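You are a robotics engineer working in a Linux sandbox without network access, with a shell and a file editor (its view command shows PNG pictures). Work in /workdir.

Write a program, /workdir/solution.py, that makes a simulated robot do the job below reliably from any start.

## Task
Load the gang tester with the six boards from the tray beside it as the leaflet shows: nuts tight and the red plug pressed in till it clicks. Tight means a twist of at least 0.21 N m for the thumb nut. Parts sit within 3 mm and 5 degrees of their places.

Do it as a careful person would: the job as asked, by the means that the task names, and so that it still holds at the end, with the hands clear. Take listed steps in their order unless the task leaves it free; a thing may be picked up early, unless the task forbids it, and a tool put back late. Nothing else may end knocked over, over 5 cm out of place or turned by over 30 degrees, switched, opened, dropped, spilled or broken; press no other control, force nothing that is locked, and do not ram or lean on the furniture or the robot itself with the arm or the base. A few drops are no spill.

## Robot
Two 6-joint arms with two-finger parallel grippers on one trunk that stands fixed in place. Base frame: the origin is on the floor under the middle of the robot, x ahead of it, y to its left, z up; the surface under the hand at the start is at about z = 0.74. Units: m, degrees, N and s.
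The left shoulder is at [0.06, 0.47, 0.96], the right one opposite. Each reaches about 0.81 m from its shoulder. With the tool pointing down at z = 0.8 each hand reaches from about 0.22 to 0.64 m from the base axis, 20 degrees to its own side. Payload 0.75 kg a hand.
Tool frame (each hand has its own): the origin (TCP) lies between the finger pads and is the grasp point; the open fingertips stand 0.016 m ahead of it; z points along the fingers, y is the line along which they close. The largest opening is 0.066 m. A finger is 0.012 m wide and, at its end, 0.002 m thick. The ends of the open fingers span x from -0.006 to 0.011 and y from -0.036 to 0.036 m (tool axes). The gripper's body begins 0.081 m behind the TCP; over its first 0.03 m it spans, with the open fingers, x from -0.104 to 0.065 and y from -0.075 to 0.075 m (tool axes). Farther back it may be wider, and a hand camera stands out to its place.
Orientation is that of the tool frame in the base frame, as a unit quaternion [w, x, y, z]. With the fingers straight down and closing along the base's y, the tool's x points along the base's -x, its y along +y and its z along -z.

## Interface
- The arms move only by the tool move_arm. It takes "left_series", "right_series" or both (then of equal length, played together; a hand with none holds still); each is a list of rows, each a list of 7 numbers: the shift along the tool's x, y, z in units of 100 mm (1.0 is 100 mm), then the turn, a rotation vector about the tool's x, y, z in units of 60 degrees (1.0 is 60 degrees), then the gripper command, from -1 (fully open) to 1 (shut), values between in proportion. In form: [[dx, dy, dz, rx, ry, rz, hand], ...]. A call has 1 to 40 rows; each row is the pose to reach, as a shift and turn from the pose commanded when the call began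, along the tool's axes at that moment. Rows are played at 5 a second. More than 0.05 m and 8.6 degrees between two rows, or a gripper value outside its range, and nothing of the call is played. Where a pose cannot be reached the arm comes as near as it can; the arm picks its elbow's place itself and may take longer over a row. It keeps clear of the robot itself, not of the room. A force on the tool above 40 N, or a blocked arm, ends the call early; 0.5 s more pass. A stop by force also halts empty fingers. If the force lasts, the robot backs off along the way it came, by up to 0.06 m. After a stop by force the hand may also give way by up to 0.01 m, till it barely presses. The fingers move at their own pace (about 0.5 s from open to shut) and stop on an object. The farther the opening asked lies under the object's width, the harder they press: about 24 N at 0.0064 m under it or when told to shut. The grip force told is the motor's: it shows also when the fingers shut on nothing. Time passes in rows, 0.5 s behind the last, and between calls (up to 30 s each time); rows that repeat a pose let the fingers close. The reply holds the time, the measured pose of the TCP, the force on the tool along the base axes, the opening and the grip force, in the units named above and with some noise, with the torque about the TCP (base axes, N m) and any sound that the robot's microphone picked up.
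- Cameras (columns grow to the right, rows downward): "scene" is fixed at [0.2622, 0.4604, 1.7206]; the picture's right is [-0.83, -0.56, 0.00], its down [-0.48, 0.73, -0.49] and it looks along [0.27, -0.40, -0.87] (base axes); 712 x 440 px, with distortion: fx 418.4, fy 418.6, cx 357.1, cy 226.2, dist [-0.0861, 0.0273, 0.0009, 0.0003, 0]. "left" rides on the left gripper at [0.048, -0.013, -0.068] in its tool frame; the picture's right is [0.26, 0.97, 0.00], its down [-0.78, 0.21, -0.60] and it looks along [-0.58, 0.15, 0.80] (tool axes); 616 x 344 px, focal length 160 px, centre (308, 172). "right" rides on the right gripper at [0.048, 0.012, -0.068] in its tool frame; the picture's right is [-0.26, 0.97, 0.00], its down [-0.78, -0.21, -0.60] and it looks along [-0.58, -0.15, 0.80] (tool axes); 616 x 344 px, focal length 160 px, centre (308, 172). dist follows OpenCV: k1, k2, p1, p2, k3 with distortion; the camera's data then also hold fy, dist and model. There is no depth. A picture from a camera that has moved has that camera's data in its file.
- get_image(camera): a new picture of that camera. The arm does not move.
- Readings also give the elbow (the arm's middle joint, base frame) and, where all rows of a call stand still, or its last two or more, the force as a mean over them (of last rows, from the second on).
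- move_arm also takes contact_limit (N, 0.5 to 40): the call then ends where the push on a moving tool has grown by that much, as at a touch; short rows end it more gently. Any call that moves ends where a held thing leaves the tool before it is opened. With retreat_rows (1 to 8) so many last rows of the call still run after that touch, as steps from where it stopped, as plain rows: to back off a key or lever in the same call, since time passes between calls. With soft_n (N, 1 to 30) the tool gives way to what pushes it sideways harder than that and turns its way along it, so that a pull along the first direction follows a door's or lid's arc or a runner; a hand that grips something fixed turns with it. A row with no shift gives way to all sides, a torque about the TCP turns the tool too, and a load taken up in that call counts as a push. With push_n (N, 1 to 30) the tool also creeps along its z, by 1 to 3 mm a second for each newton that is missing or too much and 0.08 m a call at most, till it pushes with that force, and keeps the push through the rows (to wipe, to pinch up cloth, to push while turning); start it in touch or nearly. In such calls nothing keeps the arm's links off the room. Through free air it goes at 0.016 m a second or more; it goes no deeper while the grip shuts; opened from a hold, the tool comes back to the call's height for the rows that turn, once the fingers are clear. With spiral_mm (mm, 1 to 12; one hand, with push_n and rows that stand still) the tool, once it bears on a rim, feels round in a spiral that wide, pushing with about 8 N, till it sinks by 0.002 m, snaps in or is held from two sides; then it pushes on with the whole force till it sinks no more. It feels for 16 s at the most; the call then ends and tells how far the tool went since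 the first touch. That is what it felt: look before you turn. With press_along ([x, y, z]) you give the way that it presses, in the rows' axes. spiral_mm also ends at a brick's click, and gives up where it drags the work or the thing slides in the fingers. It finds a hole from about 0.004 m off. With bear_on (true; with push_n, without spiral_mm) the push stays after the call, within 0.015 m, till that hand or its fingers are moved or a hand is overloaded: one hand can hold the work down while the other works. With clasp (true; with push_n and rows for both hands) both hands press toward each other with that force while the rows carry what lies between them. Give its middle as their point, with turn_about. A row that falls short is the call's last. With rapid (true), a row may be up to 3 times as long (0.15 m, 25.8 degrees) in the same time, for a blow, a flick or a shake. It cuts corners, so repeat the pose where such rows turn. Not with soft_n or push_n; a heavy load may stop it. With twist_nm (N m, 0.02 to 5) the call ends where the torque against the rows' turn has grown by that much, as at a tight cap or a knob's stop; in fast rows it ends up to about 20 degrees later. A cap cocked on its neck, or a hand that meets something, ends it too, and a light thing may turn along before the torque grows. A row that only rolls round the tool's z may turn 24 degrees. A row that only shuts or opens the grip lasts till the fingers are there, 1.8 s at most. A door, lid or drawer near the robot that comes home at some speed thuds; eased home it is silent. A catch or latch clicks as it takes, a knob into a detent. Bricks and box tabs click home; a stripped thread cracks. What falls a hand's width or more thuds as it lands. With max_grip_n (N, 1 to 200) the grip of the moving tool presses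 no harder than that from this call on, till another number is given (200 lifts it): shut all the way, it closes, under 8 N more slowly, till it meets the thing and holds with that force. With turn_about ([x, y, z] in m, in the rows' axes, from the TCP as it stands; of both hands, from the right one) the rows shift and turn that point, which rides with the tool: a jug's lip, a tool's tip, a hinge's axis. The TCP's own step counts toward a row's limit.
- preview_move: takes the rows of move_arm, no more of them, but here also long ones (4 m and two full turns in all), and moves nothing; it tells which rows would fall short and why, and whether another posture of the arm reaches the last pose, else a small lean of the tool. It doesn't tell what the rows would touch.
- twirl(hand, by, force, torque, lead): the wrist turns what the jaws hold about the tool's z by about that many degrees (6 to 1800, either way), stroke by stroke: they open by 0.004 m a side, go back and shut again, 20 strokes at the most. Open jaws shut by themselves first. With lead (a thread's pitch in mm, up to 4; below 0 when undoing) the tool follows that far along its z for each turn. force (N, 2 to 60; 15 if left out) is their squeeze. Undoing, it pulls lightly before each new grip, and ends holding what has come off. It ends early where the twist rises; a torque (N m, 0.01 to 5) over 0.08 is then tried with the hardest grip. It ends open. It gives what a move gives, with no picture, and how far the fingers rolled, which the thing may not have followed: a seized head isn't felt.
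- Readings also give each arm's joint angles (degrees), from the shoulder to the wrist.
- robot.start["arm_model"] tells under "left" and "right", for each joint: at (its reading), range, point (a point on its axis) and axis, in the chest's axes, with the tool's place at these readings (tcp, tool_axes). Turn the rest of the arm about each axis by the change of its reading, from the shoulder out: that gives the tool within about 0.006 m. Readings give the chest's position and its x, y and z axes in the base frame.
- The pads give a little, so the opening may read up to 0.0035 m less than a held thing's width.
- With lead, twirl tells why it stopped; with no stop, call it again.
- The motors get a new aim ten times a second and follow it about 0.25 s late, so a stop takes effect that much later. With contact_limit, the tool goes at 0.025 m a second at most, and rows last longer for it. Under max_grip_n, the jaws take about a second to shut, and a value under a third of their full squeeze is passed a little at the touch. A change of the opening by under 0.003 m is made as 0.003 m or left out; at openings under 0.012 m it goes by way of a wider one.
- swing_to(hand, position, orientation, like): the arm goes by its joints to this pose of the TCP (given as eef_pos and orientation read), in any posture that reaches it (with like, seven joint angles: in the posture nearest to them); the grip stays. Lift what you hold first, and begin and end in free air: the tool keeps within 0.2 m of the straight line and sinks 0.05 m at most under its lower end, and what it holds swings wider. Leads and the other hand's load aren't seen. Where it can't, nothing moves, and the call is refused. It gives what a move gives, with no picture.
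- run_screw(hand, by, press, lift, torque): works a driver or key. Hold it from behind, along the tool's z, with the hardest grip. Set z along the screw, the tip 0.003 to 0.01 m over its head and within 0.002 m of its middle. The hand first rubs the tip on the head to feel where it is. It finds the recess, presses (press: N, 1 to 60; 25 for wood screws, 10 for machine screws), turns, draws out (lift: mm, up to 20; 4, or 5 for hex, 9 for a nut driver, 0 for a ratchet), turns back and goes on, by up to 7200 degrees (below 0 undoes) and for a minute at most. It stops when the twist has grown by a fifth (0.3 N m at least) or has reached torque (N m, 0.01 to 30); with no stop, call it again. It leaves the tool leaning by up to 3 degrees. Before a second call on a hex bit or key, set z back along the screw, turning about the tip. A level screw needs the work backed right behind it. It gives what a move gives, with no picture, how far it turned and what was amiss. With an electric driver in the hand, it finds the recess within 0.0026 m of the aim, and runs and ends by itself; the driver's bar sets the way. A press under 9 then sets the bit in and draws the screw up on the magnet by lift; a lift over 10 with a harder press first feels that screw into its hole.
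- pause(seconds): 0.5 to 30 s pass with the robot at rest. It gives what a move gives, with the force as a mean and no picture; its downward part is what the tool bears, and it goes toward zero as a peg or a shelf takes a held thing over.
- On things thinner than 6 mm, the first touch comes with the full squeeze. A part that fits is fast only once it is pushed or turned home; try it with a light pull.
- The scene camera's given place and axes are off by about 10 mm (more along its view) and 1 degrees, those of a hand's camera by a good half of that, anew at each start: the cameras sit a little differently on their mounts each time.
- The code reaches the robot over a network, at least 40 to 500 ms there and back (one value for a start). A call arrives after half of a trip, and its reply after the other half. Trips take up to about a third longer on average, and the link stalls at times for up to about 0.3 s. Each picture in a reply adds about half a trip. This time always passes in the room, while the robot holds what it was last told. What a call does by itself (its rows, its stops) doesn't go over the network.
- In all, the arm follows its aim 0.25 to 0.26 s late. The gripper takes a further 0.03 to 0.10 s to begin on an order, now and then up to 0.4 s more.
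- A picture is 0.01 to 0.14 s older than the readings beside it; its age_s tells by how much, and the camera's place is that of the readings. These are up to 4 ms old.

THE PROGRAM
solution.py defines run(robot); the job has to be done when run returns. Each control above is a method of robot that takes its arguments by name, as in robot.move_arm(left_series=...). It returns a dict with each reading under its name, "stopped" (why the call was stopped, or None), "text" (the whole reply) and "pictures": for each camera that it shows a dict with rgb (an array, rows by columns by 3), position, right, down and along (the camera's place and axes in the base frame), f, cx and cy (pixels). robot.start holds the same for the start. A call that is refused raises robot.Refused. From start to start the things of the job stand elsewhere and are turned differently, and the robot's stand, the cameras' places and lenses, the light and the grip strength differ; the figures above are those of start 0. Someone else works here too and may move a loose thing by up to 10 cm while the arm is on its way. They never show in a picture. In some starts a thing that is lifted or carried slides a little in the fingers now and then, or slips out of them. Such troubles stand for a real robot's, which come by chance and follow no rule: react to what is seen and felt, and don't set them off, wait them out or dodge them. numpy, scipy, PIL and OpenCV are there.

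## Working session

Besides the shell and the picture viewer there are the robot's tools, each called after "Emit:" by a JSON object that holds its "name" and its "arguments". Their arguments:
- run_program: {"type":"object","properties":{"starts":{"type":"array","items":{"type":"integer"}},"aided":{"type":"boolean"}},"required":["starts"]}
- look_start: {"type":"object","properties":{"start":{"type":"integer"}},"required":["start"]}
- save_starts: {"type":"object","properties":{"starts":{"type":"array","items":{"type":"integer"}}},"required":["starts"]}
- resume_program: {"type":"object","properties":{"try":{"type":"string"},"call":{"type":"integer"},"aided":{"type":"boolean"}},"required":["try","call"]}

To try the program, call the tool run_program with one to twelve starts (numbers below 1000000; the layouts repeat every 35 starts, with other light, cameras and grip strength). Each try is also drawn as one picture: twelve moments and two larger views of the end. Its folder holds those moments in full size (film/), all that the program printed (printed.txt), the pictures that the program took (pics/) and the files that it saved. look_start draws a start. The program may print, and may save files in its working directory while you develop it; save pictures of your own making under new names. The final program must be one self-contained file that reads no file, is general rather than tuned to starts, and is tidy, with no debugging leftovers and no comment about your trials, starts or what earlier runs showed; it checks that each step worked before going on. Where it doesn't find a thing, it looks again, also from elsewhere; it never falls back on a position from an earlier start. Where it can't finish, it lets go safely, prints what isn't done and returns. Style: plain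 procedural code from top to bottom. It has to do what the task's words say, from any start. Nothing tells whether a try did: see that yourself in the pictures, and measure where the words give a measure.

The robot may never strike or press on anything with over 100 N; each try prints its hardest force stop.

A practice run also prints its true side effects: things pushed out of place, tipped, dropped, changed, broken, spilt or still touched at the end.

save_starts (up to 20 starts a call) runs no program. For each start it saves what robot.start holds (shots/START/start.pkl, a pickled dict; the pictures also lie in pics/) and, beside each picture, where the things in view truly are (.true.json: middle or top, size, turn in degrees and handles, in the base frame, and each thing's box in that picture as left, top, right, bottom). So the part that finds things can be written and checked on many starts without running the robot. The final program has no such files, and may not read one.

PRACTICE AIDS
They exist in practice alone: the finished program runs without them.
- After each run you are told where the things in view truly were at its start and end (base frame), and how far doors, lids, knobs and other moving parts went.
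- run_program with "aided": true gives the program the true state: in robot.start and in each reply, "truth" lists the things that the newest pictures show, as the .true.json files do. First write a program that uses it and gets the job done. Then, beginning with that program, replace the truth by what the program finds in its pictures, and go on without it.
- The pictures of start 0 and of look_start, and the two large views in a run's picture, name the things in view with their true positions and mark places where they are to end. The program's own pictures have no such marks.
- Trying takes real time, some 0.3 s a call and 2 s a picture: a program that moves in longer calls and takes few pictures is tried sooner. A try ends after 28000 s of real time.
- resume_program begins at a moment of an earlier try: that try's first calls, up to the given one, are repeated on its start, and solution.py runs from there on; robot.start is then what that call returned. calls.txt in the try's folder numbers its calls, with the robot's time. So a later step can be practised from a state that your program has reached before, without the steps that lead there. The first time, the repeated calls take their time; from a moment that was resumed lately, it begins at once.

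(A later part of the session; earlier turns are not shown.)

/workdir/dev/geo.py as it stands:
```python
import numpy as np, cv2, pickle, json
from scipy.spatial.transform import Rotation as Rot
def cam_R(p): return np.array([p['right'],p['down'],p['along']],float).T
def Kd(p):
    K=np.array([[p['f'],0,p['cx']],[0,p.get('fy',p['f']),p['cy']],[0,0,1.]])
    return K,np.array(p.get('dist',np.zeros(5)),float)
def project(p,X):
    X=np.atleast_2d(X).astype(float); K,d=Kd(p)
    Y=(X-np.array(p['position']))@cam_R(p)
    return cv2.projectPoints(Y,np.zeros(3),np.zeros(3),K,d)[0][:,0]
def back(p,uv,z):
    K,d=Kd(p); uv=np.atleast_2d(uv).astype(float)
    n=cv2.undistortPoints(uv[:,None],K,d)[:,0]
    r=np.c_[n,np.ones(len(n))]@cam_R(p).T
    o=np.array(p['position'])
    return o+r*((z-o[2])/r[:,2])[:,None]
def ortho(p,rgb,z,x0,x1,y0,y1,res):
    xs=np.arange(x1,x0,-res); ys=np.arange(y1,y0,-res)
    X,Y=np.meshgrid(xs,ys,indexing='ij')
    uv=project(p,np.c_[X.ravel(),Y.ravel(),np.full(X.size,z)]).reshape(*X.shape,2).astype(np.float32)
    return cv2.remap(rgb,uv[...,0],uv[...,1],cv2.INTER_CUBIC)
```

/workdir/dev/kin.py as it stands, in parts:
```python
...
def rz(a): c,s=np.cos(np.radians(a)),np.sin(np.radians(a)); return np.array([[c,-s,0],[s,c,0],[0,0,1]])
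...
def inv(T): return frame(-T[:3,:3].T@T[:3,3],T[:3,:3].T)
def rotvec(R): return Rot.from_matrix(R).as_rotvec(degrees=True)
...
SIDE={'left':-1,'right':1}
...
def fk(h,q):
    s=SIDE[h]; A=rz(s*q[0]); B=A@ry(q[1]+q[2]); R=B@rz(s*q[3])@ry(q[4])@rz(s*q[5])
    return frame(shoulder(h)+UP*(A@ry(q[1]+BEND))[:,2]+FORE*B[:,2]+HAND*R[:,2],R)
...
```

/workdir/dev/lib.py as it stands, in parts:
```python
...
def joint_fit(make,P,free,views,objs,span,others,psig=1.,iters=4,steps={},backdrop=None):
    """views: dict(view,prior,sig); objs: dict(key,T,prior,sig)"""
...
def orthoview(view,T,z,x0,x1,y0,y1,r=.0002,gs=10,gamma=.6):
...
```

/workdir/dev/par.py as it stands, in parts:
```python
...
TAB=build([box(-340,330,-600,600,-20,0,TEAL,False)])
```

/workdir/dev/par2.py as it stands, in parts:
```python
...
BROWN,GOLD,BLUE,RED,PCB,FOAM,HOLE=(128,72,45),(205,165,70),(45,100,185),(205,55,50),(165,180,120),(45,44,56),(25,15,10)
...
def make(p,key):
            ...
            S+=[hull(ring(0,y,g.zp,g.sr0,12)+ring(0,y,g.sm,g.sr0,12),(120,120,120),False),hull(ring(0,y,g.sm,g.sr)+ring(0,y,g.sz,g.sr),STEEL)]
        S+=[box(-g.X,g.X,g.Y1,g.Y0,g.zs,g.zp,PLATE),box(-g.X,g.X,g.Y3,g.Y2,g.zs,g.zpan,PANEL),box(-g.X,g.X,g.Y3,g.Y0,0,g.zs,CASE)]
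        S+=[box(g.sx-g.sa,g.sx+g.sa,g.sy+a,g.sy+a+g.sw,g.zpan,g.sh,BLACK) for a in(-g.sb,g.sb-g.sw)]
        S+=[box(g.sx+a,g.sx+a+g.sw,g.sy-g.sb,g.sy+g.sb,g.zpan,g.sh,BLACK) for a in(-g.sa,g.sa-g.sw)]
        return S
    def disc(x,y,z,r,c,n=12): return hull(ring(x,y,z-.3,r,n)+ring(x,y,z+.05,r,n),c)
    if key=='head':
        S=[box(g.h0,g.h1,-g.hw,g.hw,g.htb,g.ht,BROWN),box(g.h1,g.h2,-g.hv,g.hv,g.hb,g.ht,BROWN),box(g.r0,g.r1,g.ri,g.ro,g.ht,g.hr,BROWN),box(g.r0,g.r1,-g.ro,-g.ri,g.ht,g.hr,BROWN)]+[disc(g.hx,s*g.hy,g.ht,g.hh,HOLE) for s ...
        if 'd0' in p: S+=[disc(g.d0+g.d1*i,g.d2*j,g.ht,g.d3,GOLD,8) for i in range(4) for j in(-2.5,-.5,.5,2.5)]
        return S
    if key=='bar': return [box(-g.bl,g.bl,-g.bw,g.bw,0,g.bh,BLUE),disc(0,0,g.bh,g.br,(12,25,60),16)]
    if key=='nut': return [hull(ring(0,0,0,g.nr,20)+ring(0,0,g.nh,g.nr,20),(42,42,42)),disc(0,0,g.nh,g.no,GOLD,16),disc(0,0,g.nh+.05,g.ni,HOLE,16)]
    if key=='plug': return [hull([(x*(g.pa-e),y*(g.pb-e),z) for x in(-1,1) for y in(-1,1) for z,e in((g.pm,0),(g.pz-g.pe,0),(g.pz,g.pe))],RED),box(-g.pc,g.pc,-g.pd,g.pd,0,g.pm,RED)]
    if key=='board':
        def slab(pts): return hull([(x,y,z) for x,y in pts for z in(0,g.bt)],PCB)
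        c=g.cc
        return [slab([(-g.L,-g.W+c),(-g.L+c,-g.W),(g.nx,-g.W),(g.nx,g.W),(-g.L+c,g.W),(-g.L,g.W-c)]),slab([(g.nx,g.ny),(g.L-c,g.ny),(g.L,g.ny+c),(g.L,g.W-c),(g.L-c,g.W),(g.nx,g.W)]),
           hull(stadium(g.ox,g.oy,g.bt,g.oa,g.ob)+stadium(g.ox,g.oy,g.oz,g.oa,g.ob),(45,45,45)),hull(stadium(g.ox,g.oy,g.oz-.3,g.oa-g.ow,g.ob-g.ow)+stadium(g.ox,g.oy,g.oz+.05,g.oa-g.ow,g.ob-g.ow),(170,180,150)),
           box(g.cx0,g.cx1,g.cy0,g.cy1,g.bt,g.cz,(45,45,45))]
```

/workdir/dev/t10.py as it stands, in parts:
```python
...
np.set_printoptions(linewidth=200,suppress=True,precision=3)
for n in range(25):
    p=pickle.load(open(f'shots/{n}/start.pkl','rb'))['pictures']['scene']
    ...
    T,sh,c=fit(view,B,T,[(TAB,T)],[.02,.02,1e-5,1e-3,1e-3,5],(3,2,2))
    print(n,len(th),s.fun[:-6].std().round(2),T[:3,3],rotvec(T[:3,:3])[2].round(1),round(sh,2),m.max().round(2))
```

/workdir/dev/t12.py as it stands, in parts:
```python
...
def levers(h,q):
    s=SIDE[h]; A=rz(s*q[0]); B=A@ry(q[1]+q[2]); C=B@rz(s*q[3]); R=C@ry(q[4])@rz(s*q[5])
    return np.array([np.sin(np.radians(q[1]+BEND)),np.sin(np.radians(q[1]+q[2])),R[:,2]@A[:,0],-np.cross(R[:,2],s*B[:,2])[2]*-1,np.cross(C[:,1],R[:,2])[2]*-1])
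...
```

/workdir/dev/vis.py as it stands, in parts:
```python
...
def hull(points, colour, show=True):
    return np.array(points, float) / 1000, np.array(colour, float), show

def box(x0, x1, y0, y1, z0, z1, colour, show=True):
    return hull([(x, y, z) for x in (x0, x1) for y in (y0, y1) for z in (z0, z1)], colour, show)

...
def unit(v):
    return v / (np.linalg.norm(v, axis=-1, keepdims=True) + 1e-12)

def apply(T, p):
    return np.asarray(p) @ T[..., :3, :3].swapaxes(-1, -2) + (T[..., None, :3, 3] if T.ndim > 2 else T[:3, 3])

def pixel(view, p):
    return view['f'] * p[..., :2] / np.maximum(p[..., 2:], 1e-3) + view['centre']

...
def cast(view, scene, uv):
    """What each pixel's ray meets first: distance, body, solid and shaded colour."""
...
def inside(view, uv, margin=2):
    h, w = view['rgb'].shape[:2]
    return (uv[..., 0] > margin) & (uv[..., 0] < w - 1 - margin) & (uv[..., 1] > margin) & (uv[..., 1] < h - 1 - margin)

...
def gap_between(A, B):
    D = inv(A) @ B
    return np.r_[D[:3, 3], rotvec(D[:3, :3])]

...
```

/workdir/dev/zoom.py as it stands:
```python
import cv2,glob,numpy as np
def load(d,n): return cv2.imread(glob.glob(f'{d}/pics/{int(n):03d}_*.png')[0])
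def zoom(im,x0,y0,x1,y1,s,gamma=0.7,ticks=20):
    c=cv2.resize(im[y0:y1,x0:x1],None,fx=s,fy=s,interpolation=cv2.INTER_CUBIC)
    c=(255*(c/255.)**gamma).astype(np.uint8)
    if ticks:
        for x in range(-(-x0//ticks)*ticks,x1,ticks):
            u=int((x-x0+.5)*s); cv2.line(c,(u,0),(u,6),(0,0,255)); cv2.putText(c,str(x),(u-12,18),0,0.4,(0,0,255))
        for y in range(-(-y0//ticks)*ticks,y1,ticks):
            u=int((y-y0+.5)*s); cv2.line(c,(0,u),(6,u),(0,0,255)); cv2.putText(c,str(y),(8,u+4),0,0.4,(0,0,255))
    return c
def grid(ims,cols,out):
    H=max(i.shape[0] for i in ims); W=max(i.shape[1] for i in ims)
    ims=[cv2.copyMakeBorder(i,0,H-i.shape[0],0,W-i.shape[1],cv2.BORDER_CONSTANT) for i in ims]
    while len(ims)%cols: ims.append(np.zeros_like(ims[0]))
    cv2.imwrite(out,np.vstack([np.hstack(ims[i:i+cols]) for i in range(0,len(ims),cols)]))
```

```bash
cd /workdir; cat >> dev/t12.py <<'E'
def lag(h,c,sg):
    lv=levers(h,c)
    return np.array([-.05*sg[0],-.3+.891*lv[0]+.963*lv[1]+.118*lv[2]-sg[1]*(.288+.68*(lv[0]*.6+lv[1]*.4)),.159+.254*lv[1]+.046*lv[2]-.33*sg[2],.374*lv[3]-.13*sg[3],.206*lv[4]-.155*sg[4],-.146*sg[5]])
E_=[];JR=[]
for n,h,c,q,d in rows:
    if abs(d).min()<1.4: continue
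    p=c+lag(h,c,np.sign(d)); A,B=fk(h,p),fk(h,q); R=rz(SIDE[h]*c[0])
    E_.append(np.r_[R.T@(B-A)[:3,3]*1e3,R.T@rotvec(B[:3,:3]@A[:3,:3].T)]); JR.append(q-p)
E_=np.array(E_); print(len(E_),E_.mean(0),E_.std(0)); print(np.corrcoef(np.array(JR).T))
print(E_[np.array([r[0] for r in rows if abs(r[4]).min()>=1.4])==2][:30].round(1))
E
python dev/t12.py | tail -42
```

```text
   per start lag {(2, 'left'): -0.07, (2, 'right'): 0.0, (6, 'left'): -0.04, (6, 'right'): 0.02, (9, 'left'): 0.02, (9, 'right'): 0.01, (15, 'left'): -0.06, (15, 'right'): 0.05}
j 5 [ 0.002  0.206 -0.155] rms 0.28 small 0.29 lag small/large -0.0 0.0
   per start lag {(2, 'left'): -0.03, (2, 'right'): 0.01, (6, 'left'): -0.01, (6, 'right'): 0.07, (9, 'left'): -0.08, (9, 'right'): 0.0, (15, 'left'): 0.01, (15, 'right'): -0.03}
j 6 [-0.031 -0.146] rms 0.26 small 0.26 lag small/large 0.01 -0.02
   per start lag {(2, 'left'): 0.06, (2, 'right'): -0.09, (6, 'left'): 0.0, (6, 'right'): 0.03, (9, 'left'): 0.03, (9, 'right'): 0.02, (15, 'left'): -0.01, (15, 'right'): -0.01}
216 [ 0.02   0.05   0.07  -0.02   0.003  0.026] [0.797 1.063 1.3   0.139 0.202 0.159]
[[ 1.    -0.006 -0.027 -0.422  0.067  0.471]
 [-0.006  1.    -0.846  0.127  0.7   -0.301]
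 [-0.027 -0.846  1.    -0.26  -0.834  0.403]
 [-0.422  0.127 -0.26   1.     0.142 -0.678]
 [ 0.067  0.7   -0.834  0.142  1.    -0.308]
 [ 0.471 -0.301  0.403 -0.678 -0.308  1.   ]]
[[-0.6 -0.3 -0.  -0.1  0.   0. ]
 [-2.  -0.9 -1.3  0.2  0.2 -0.1]
 [-0.6  1.3  1.3 -0.1 -0.2  0.3]
 [-0.1 -1.   0.2  0.1 -0.1 -0.1]
 [ 0.1  0.5 -0.6 -0.  -0.   0.2]
 [ 0.7 -0.3  1.  -0.1  0.  -0. ]
 [ 1.9 -0.6 -0.3 -0.1 -0.1  0.2]
 [ 0.5 -0.8 -0.2 -0.   0.3  0.1]
 [ 0.1  1.6  1.  -0.1 -0.1 -0.1]
 [-0.6 -0.3  0.7 -0.   0.1  0.1]
 [-0.3 -1.9  1.4  0.  -0.2  0.2]
 [-2.1 -1.3  0.   0.   0.2 -0.1]
 [ 1.2  2.2  0.9  0.1  0.   0.4]
 [ 0.2  0.1  3.8 -0.1 -0.2 -0. ]
 [-0.7 -0.1 -1.4 -0.3 -0.   0.2]
 [ 0.9  1.4  0.7  0.1 -0.1 -0.1]
 [ 0.3  1.1  0.8  0.  -0.1 -0.1]
 [ 0.2  1.7  0.7 -0.1 -0.  -0.2]
 [ 2.2  0.5  0.5 -0.1 -0.2  0.3]
 [ 0.7  0.7  0.1 -0.3  0.1  0.2]
 [-0.4 -1.2 -1.7  0.   0.5 -0.3]
 [-0.6 -0.3 -0.6  0.1  0.1  0.1]
 [ 0.6  0.1  1.8 -0.   0.  -0.2]
 [ 0.1 -1.4  2.4  0.1 -0.3 -0.1]
 [-0.1  0.1 -0.7 -0.2  0.1  0.1]
 [-0.8 -3.3 -0.5 -0.1  0.2 -0.3]
 [ 0.5 -0.8  0.4  0.2 -0.1  0. ]
 [-0.2  0.9 -0.4 -0.1  0.1  0.2]
 [-0.  -0.6  2.5 -0.1 -0.1 -0.1]
 [ 0.9 -0.3  0.   0.  -0.2 -0.2]]
```

```bash
cd /workdir; cat > dev/t13.py <<'E'
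exec(open('/workdir/dev/lib.py').read()); exec(open('dev/par2.py').read())
P,views,objs,FO=pickle.load(open('dev/t5.pkl','rb'))
def best(key,z,k=3):
    c=[]
    for v in views:
        if v['name'][:7] in '004/043 004/047 004/052 005/075 005/084 005/089 005/023': continue
        for o in objs:
            if o['key']!=key: continue
            l=inv(o['T'])@v['view']['pose']; p=apply(inv(v['view']['pose']),o['T'][:3,3]); uv=pixel(v['view'],p)
            if p[2]<.02 or not inside(v['view'],uv,25): continue
            pts=apply(inv(v['view']['pose'])@o['T'],np.array([(a,b,z/1e3) for a in(-.02,.02) for b in(-.02,.02)]))
            if (cast(v['view'],v['F'],pixel(v['view'],pts))[1]>=0).any(): continue
            u=pixel(v['view'],pts); c.append((cv2.contourArea(u[[0,1,3,2]].astype(np.float32)),v,o))
    c.sort(key=lambda t:-t[0]); return c[:k]
ims=[orthoview(v['view'],o['T'],1.6,-50,50,-35,35,.00016,10,.8) for _,v,o in best('board',1.6,4)]
ims+=[orthoview(v['view'],o['T'],19.1,-35,35,-35,35,.00016,10,.7) for _,v,o in best('head',19,4)]
grid(ims,4,'v/a.png')
E
python dev/t13.py
```

```text
(no output)
```

View /workdir/v/a.png

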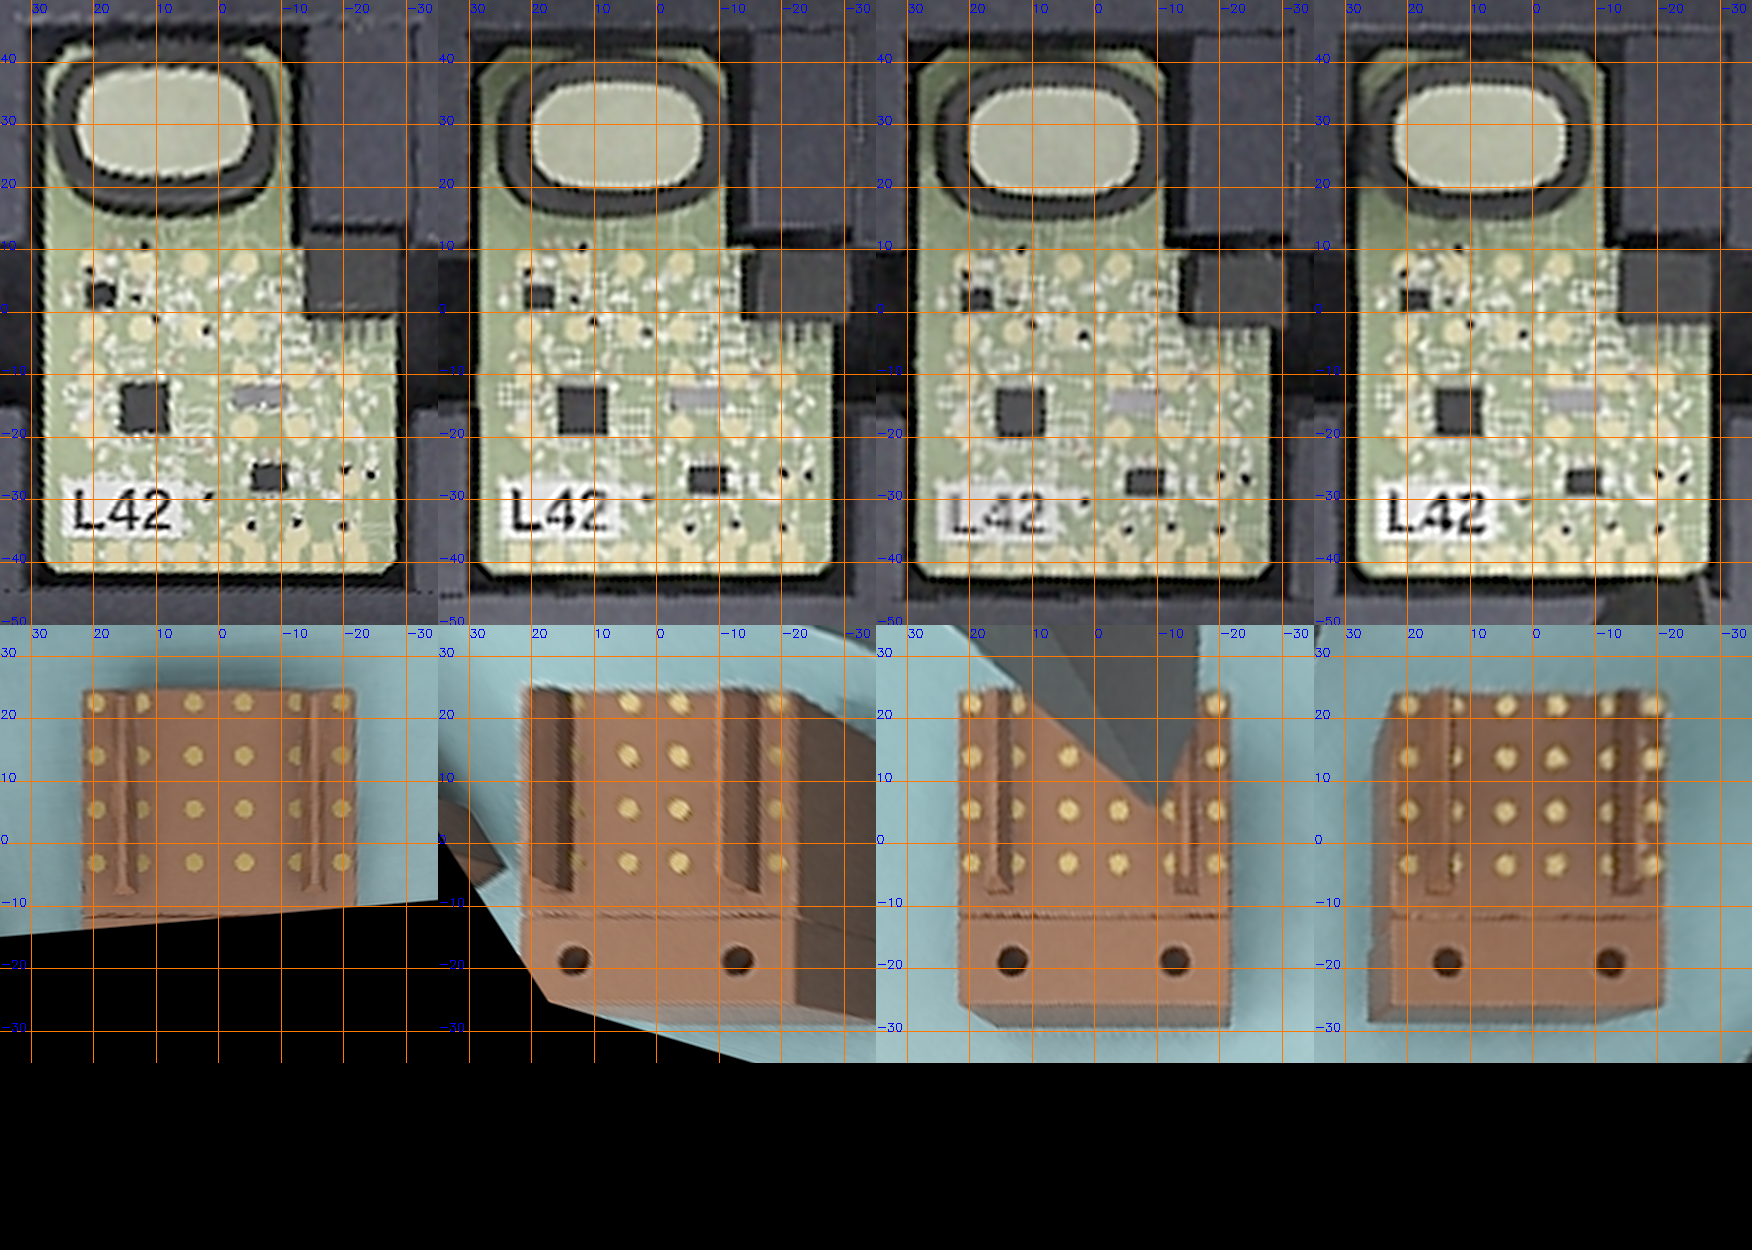

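```bash
cd /workdir; python - <<'E'
s=open('dev/par2.py').read()
s=s.replace("""for i in range(4) for j in(-2.5,-.5,.5,2.5)]""","""for i in range(4) for j in(-2.5,-.5,.5,2.5)]
        S[2:4]=[hull([(x,s*y,z) for x in(g.r0,g.r1) for y,z in((g.ri,g.ht),(g.ro,g.ht),(g.ri+1.5,g.hr),(g.ro,g.hr))],BROWN) for s in(-1,1)]""")
s=s.replace("""           box(g.cx0,g.cx1,g.cy0,g.cy1,g.bt,g.cz,(45,45,45))]""","""           box(g.cx0,g.cx1,g.cy0,g.cy1,g.bt,g.cz,(45,45,45))]+([box(g.u0,g.u1,g.u2,g.u3,g.bt,g.uz,(45,45,45)),box(g.v0,g.v1,g.v2,g.v3,g.bt,g.uz,(45,45,45))] if 'u0' in p else [])
    if key=='tray':
        def wall(a,b,c,d): return hull([(x,y,g.tz) for x in(a,b) for y in(c,d)]+[(np.clip(x,-g.tx+g.td,g.tx-g.td) if abs(x)==g.tx else x,np.clip(y,-g.ty+g.td,g.ty-g.td) if abs(y)==g.ty else y,0) for x in(a,b) for y in(c,d)],FOAM)
        return [wall(-g.tx,g.tx,g.ty-g.tw,g.ty),wall(-g.tx,g.tx,-g.ty,-g.ty+g.tw),wall(g.tx-g.tw,g.tx,-g.ty,g.ty),wall(-g.tx,-g.tx+g.tw,-g.ty,g.ty),box(-g.tx+g.tw,g.tx-g.tw,-g.ty+g.tw,g.ty-g.tw,0,31,FOAM,False)]""")
open('dev/par2.py','w').write(s)
E
cat > dev/t14.py <<'E'
exec(open('/workdir/dev/lib.py').read()); exec(open('dev/par2.py').read())
P,views,objs,FO=pickle.load(open('dev/t5.pkl','rb'))
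views=[v for v in views if v['name'][:7] not in '004/043 004/047 004/052 005/075 005/084 005/089 005/023']
P.update(d0=-3,d1=8.5,d2=7.8,d3=1.5,u0=-19.7,u1=-11.7,u2=8,u3=15.6,v0=-29,v1=-24.7,v2=-11,v3=-5.2,uz=2.2,hr=23,ri=12.8,ro=16.5,dx=15,dy=13,dz=63,sm=78)
T0=objs[0]['T']; others=lambda v:v['F']+[(TAB,T0),FO]
for o in objs:
    if o['key']=='board': o['sig']=[3e-5,3e-5,3e-3,1e-3,1e-3,.03]
free=[k for k in P if k not in('dx','dy','dz','dr','sr0','sm','bt','ch','co','zc','hr')]; P.update(ch=0,co=0,zc=54)
for span in(3,3,2,2): B,sh=joint_fit(make,P,free,views,objs,span,others,psig=.5,steps={'tester':.0025})
print({k:round(float(v),1) for k,v in P.items()}); print([(v['name'][:7],round(float(np.mean(sh.get(i,[0]))),2)) for i,v in enumerate(views)])
for o in objs: print(o['key'],gap_between(o['prior'],o['T']).round(4)[:3],end=';')
pickle.dump((P,views,objs,FO),open('dev/t14.pkl','wb'))
bs=[o['T'] for o in objs if o['key']=='board']; T=bs[0].copy(); T[:3,3]=np.mean([b[:3,3] for b in bs],0); T[2,3]=.74
ims=[orthoview(v['view'],T,z,-170,170,-170,170,.0005,20,.5) for n,z in(('005/079',60),('005/082',60)) for v in views if v['name'].startswith(n)]
import geo
p=pickle.load(open('shots/11/start.pkl','rb'))['pictures']['scene']
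ims+=[zoom(load('runs/005_start1',77),100,0,560,344,1.5,.5,0),zoom(load('runs/005_start1',91),200,0,616,200,1.6,.5,0)]
grid(ims,2,'v/a.png')
E
python dev/t14.py
```

```text
span 3 {'tester': 0.81, 'head': 0.88, 'board': 0.71, 'nut': 0.8, 'plug': 0.86, 'bar': 0.82}
span 3 {'tester': 0.81, 'head': 0.89, 'board': 0.76, 'nut': 0.81, 'plug': 0.87, 'bar': 0.82}
span 2 {'tester': 0.82, 'head': 0.89, 'board': 0.79, 'nut': 0.82, 'plug': 0.87, 'bar': 0.82}
span 2 {'tester': 0.82, 'head': 0.89, 'board': 0.81, 'nut': 0.82, 'plug': 0.86, 'bar': 0.8}
{'P': 82.1, 'zp': 46.0, 'zs': 38.3, 'zpad': 51.8, 'zr': 55.5, 'zg': 55.3, 'zc': 54.0, 'a0': 5.9, 'a1': 23.1, 'ry': 23.9, 'px0': 27.2, 'px1': 104.9, 'py': 21.9, 'g0': 23.2, 'g1': 40.2, 'gi': 28.7, 'go': 33.9, 'ch': 0.0, 'co': 0.0, 'e0': 108.8, 'e1': 114.0, 's0': 90.0, 'k0': 76.8, 'ky': -11.7, 'dx': 15.0, 'dy': 13.0, 'dz': 63.0, 'dr': 2.0, 'sr': 4.1, 'sr0': 3.4, 'sm': 78.0, 'sz': 101.0, 'X': 123.6, 'Y0': 125.5, 'Y1': -128.4, 'Y2': -128.4, 'Y3': -169.6, 'zpan': 45.6, 'sx': -60.0, 'sy': -149.0, 'sa': 17.1, 'sb': 12.0, 'sh': 55.7, 'sw': 1.9, 'h0': -25.2, 'h1': -11.6, 'h2': 24.8, 'hw': 21.8, 'hv': 21.9, 'hb': 3.2, 'htb': 0.3, 'ht': 18.7, 'hr': 23.0, 'r0': -7.7, 'r1': 23.6, 'ri': 12.7, 'ro': 16.5, 'hx': -18.4, 'hy': 13.0, 'hh': 2.2, 'bl': 50.0, 'bw': 11.9, 'bh': 11.4, 'br': 4.6, 'nr': 14.1, 'nh': 14.1, 'ni': 3.8, 'no': 6.1, 'pa': 15.2, 'pb': 10.3, 'pz': 34.1, 'pm': 13.1, 'pc': 13.2, 'pd': 8.7, 'pe': 2.3, 'L': 41.9, 'W': 28.1, 'nx': 10.2, 'ny': -11.1, 'bt': 1.6, 'cc': 3.0, 'ox': 27.3, 'oy': 8.3, 'oa': 12.6, 'ob': 18.2, 'oz': 6.3, 'ow': 4.5, 'cx0': -1.7, 'cx1': 12.2, 'cy0': -27.3, 'cy1': -13.3, 'cz': 6.8, 'd0': -2.8, 'd1': 8.5, 'd2': 7.8, 'd3': 1.5, 'u0': -19.7, 'u1': -11.7, 'u2': 8.0, 'u3': 16.1, 'v0': -29.2, 'v1': -24.7, 'v2': -11.0, 'v3': -4.9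, 'uz': 2.0}
[('004/005', 0.83), ('004/008', 0.86), ('004/010', 0.85), ('004/012', 0.75), ('004/015', 0.81), ('004/026', 0.91), ('004/028', 0.82), ('004/031', 0.89), ('004/033', 0.82), ('004/035', 0.87), ('004/038', 0.77), ('004/045', 0.95), ('004/050', 0.69), ('005/018', 0.9), ('005/020', 0.84), ('005/025', 0.82), ('005/028', 0.9), ('005/030', 0.92), ('005/032', 0.92), ('005/035', 0.91), ('005/037', 0.92), ('005/039', 0.85), ('005/042', 0.91), ('005/045', 0.76), ('005/047', 0.69), ('005/050', 0.76), ('005/052', 0.78), ('005/054', 0.86), ('005/057', 0.79), ('005/077', 0.96), ('005/079', 0.91), ('005/082', 0.97), ('005/086', 0.57), ('005/091', 0.54), ('005/094', 0.61)]
tester [-0.0018 -0.0067 -0.    ];board [0.     0.     0.0033];head [-0.  0. -0.];board [-0.     -0.      0.0023];head [ 0. -0.  0.];board [0.     0.     0.0028];head [ 0.  0. -0.];board [-0.    -0.     0.002];head [ 0.     -0.0001 -0.    ];board [ 0.     -0.      0.0026];head [0.     0.0001 0.    ];board [-0.0001  0.      0.0027];head [-0. -0.  0.];bar [ 0. -0. -0.];bar [-0.      0.0001  0.    ];bar [-0. -0. -0.];nut [ 0. -0.  0.];nut [ 0.0058 -0.0005  0.    ];nut [ 0.0067  0.0012 -0.    ];plug [0.0017 0.0003 0.    ];
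```

View /workdir/v/a.png

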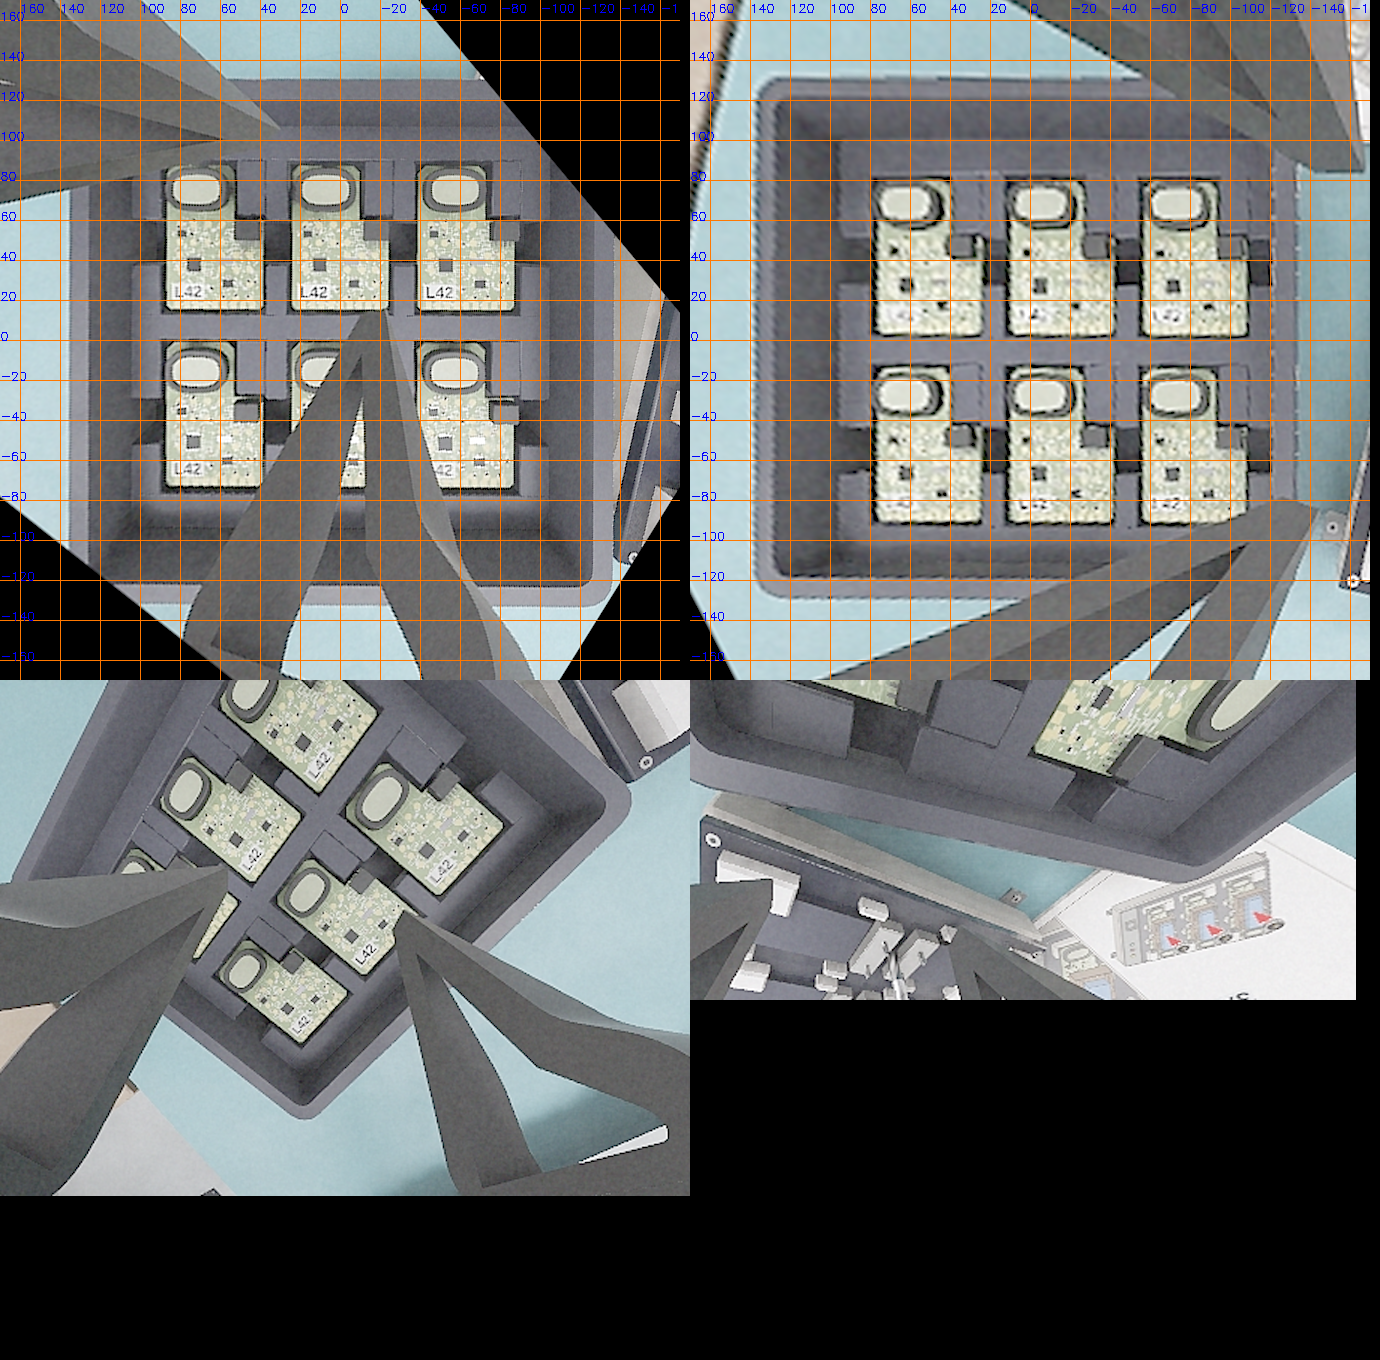

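```bash
cd /workdir; python -c "
import sys; sys.path.insert(0,'dev')
from zoom import *
ims=[zoom(cv2.imread('shots/%d/pics/000_scene.png'%n),*c,2,1,40) for n,c in((11,(330,80,600,320)),(15,(340,60,610,300)),(6,(90,50,360,290)),(22,(220,40,490,280)),(1,(280,0,550,240)),(17,(160,20,430,260)))]
grid(ims,3,'v/a.png')
"
```

```text
(no output)
```

View /workdir/v/a.png

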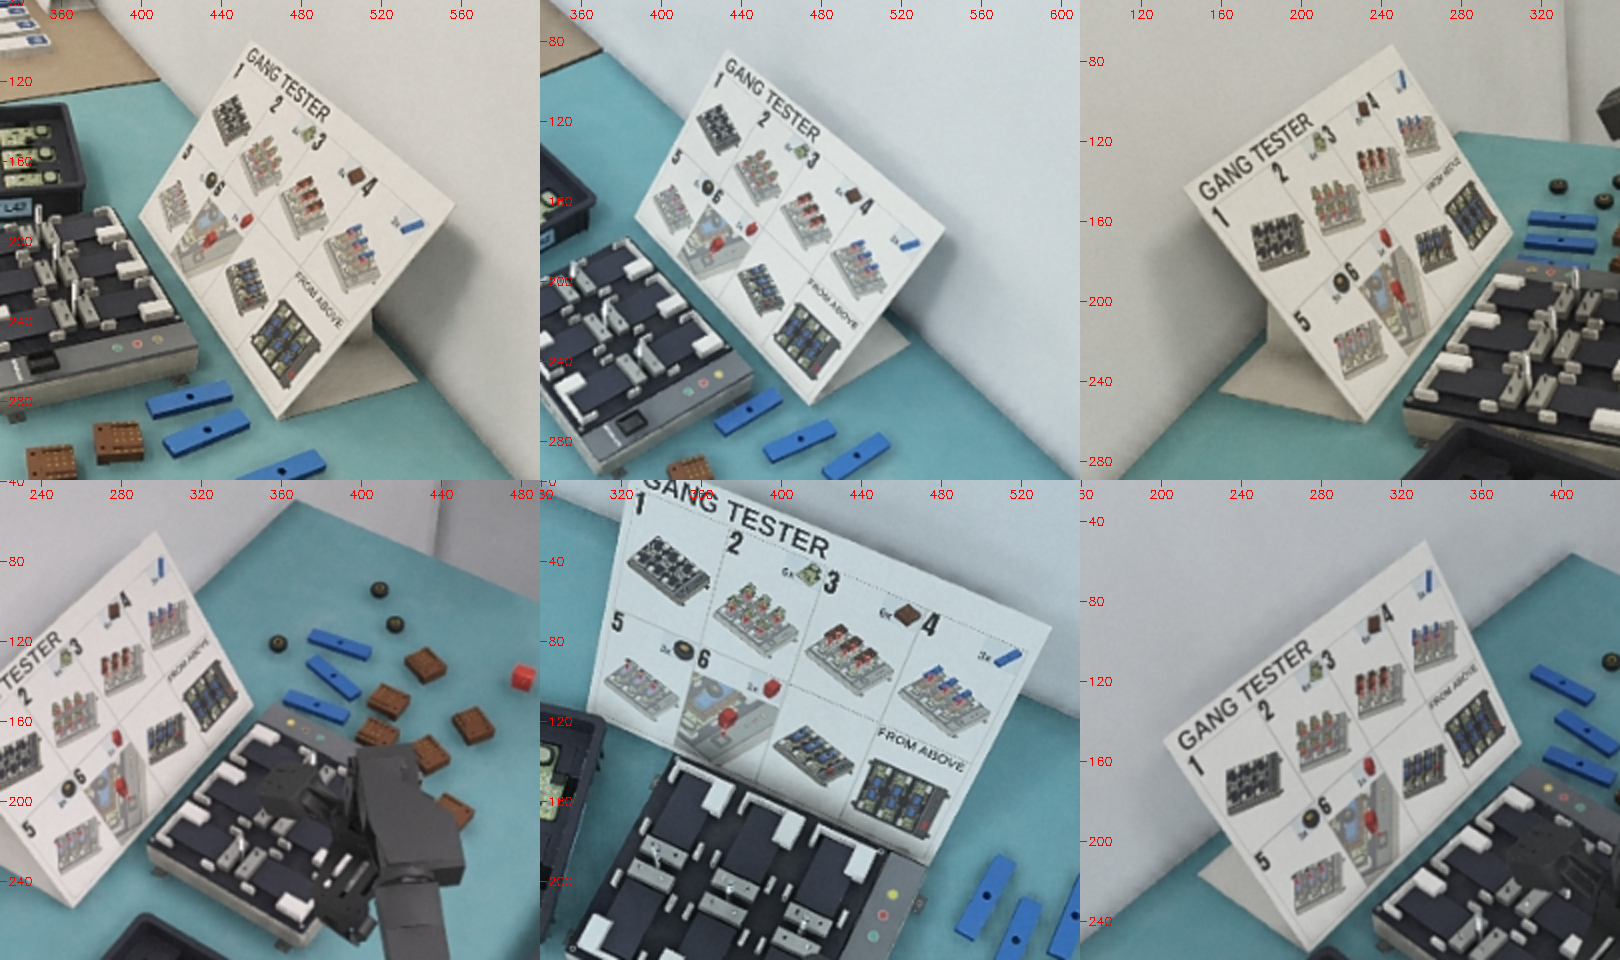

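```bash
cd /workdir; cat > dev/t15.py <<'E'
src=open('dev/t10.py').read()
src=src.replace("for n in range(25):","OUT={}\nfor n in (11,15,6,22,17):").replace("    print(n,len(th)","    OUT[n]=(inv(T)@view['pose'],K,np.array(p['dist']))\n    0 and print(n,len(th)")
exec(src)
org={11:(330,80,0,0),15:(340,60,540,0),6:(90,50,1080,0),22:(220,40,0,480),17:(160,20,1080,480)}
pts={'TL':{11:(246,42),15:(727,49),6:(1183,188),17:(1163,741)},'TR':{11:(455,205),15:(945,230),6:(1392,43),22:(156,532),17:(1424,541)},'BL':{11:(139,217),15:(635,217),6:(1366,421),22:(73,907),17:(1310,951)},'BR':{11:(277,418),15:(808,405),6:(1512,236),22:(252,706),17:(1521,744)}}
for k,d in pts.items():
    A=np.zeros((3,3));b=np.zeros(3);Ls=[]
    for n,(u,v) in d.items():
        C,K,D=OUT[n]; o=org[n]; uv=np.array([[[(u-o[2])/2+o[0]-.25,(v-o[3])/2+o[1]-.25]]]); r=C[:3,:3]@unit(np.r_[cv2.undistortPoints(uv,K,D)[0,0],1]); M=np.eye(3)-np.outer(r,r); A+=M; b+=M@C[:3,3]; Ls.append((M,C[:3,3]))
    X=np.linalg.solve(A,b); print(k,X,[np.linalg.norm(M@(X-o)).round(3) for M,o in Ls])
E
python dev/t15.py
```

```text
TL [0.314 0.169 0.267] [np.float64(0.015), np.float64(0.006), np.float64(0.032), np.float64(0.033)]
TR [ 0.33  -0.236  0.252] [np.float64(0.024), np.float64(0.002), np.float64(0.053), np.float64(0.044), np.float64(0.015)]
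BL [ 0.174  0.185 -0.004] [np.float64(0.02), np.float64(0.007), np.float64(0.052), np.float64(0.05), np.float64(0.01)]
BR [ 0.181 -0.236 -0.012] [np.float64(0.024), np.float64(0.005), np.float64(0.048), np.float64(0.044), np.float64(0.008)]
```

```bash
cd /workdir; cat >> dev/t15.py <<'E'
for n in OUT:
    C,K,D=OUT[n]; o=org[n]; s=''
    for k,z in(('BL',0),('BR',0),('TL',.24),('TR',.24)):
        if n not in pts[k]: continue
        u,v=pts[k][n]; uv=np.array([[[(u-o[2])/2+o[0]-.25,(v-o[3])/2+o[1]-.25]]]); r=C[:3,:3]@unit(np.r_[cv2.undistortPoints(uv,K,D)[0,0],1]); s+=k+str((C[:3,3]+r*(z-C[2,3])/r[2])[:2])
    print(n,s)
E
python dev/t15.py | tail -5
```

```text
11 BL[0.176 0.152]BR[ 0.184 -0.267]TL[0.341 0.195]TR[ 0.36 -0.24]
15 BL[0.18  0.184]BR[ 0.175 -0.235]TL[0.348 0.203]TR[ 0.344 -0.228]
6 BL[0.18  0.119]BR[ 0.165 -0.29 ]TL[0.368 0.076]TR[ 0.352 -0.367]
22 BL[0.162 0.241]BR[ 0.168 -0.174]TR[ 0.33 -0.19]
17 BL[0.165 0.195]BR[ 0.179 -0.22 ]TL[0.334 0.193]TR[ 0.349 -0.234]
```

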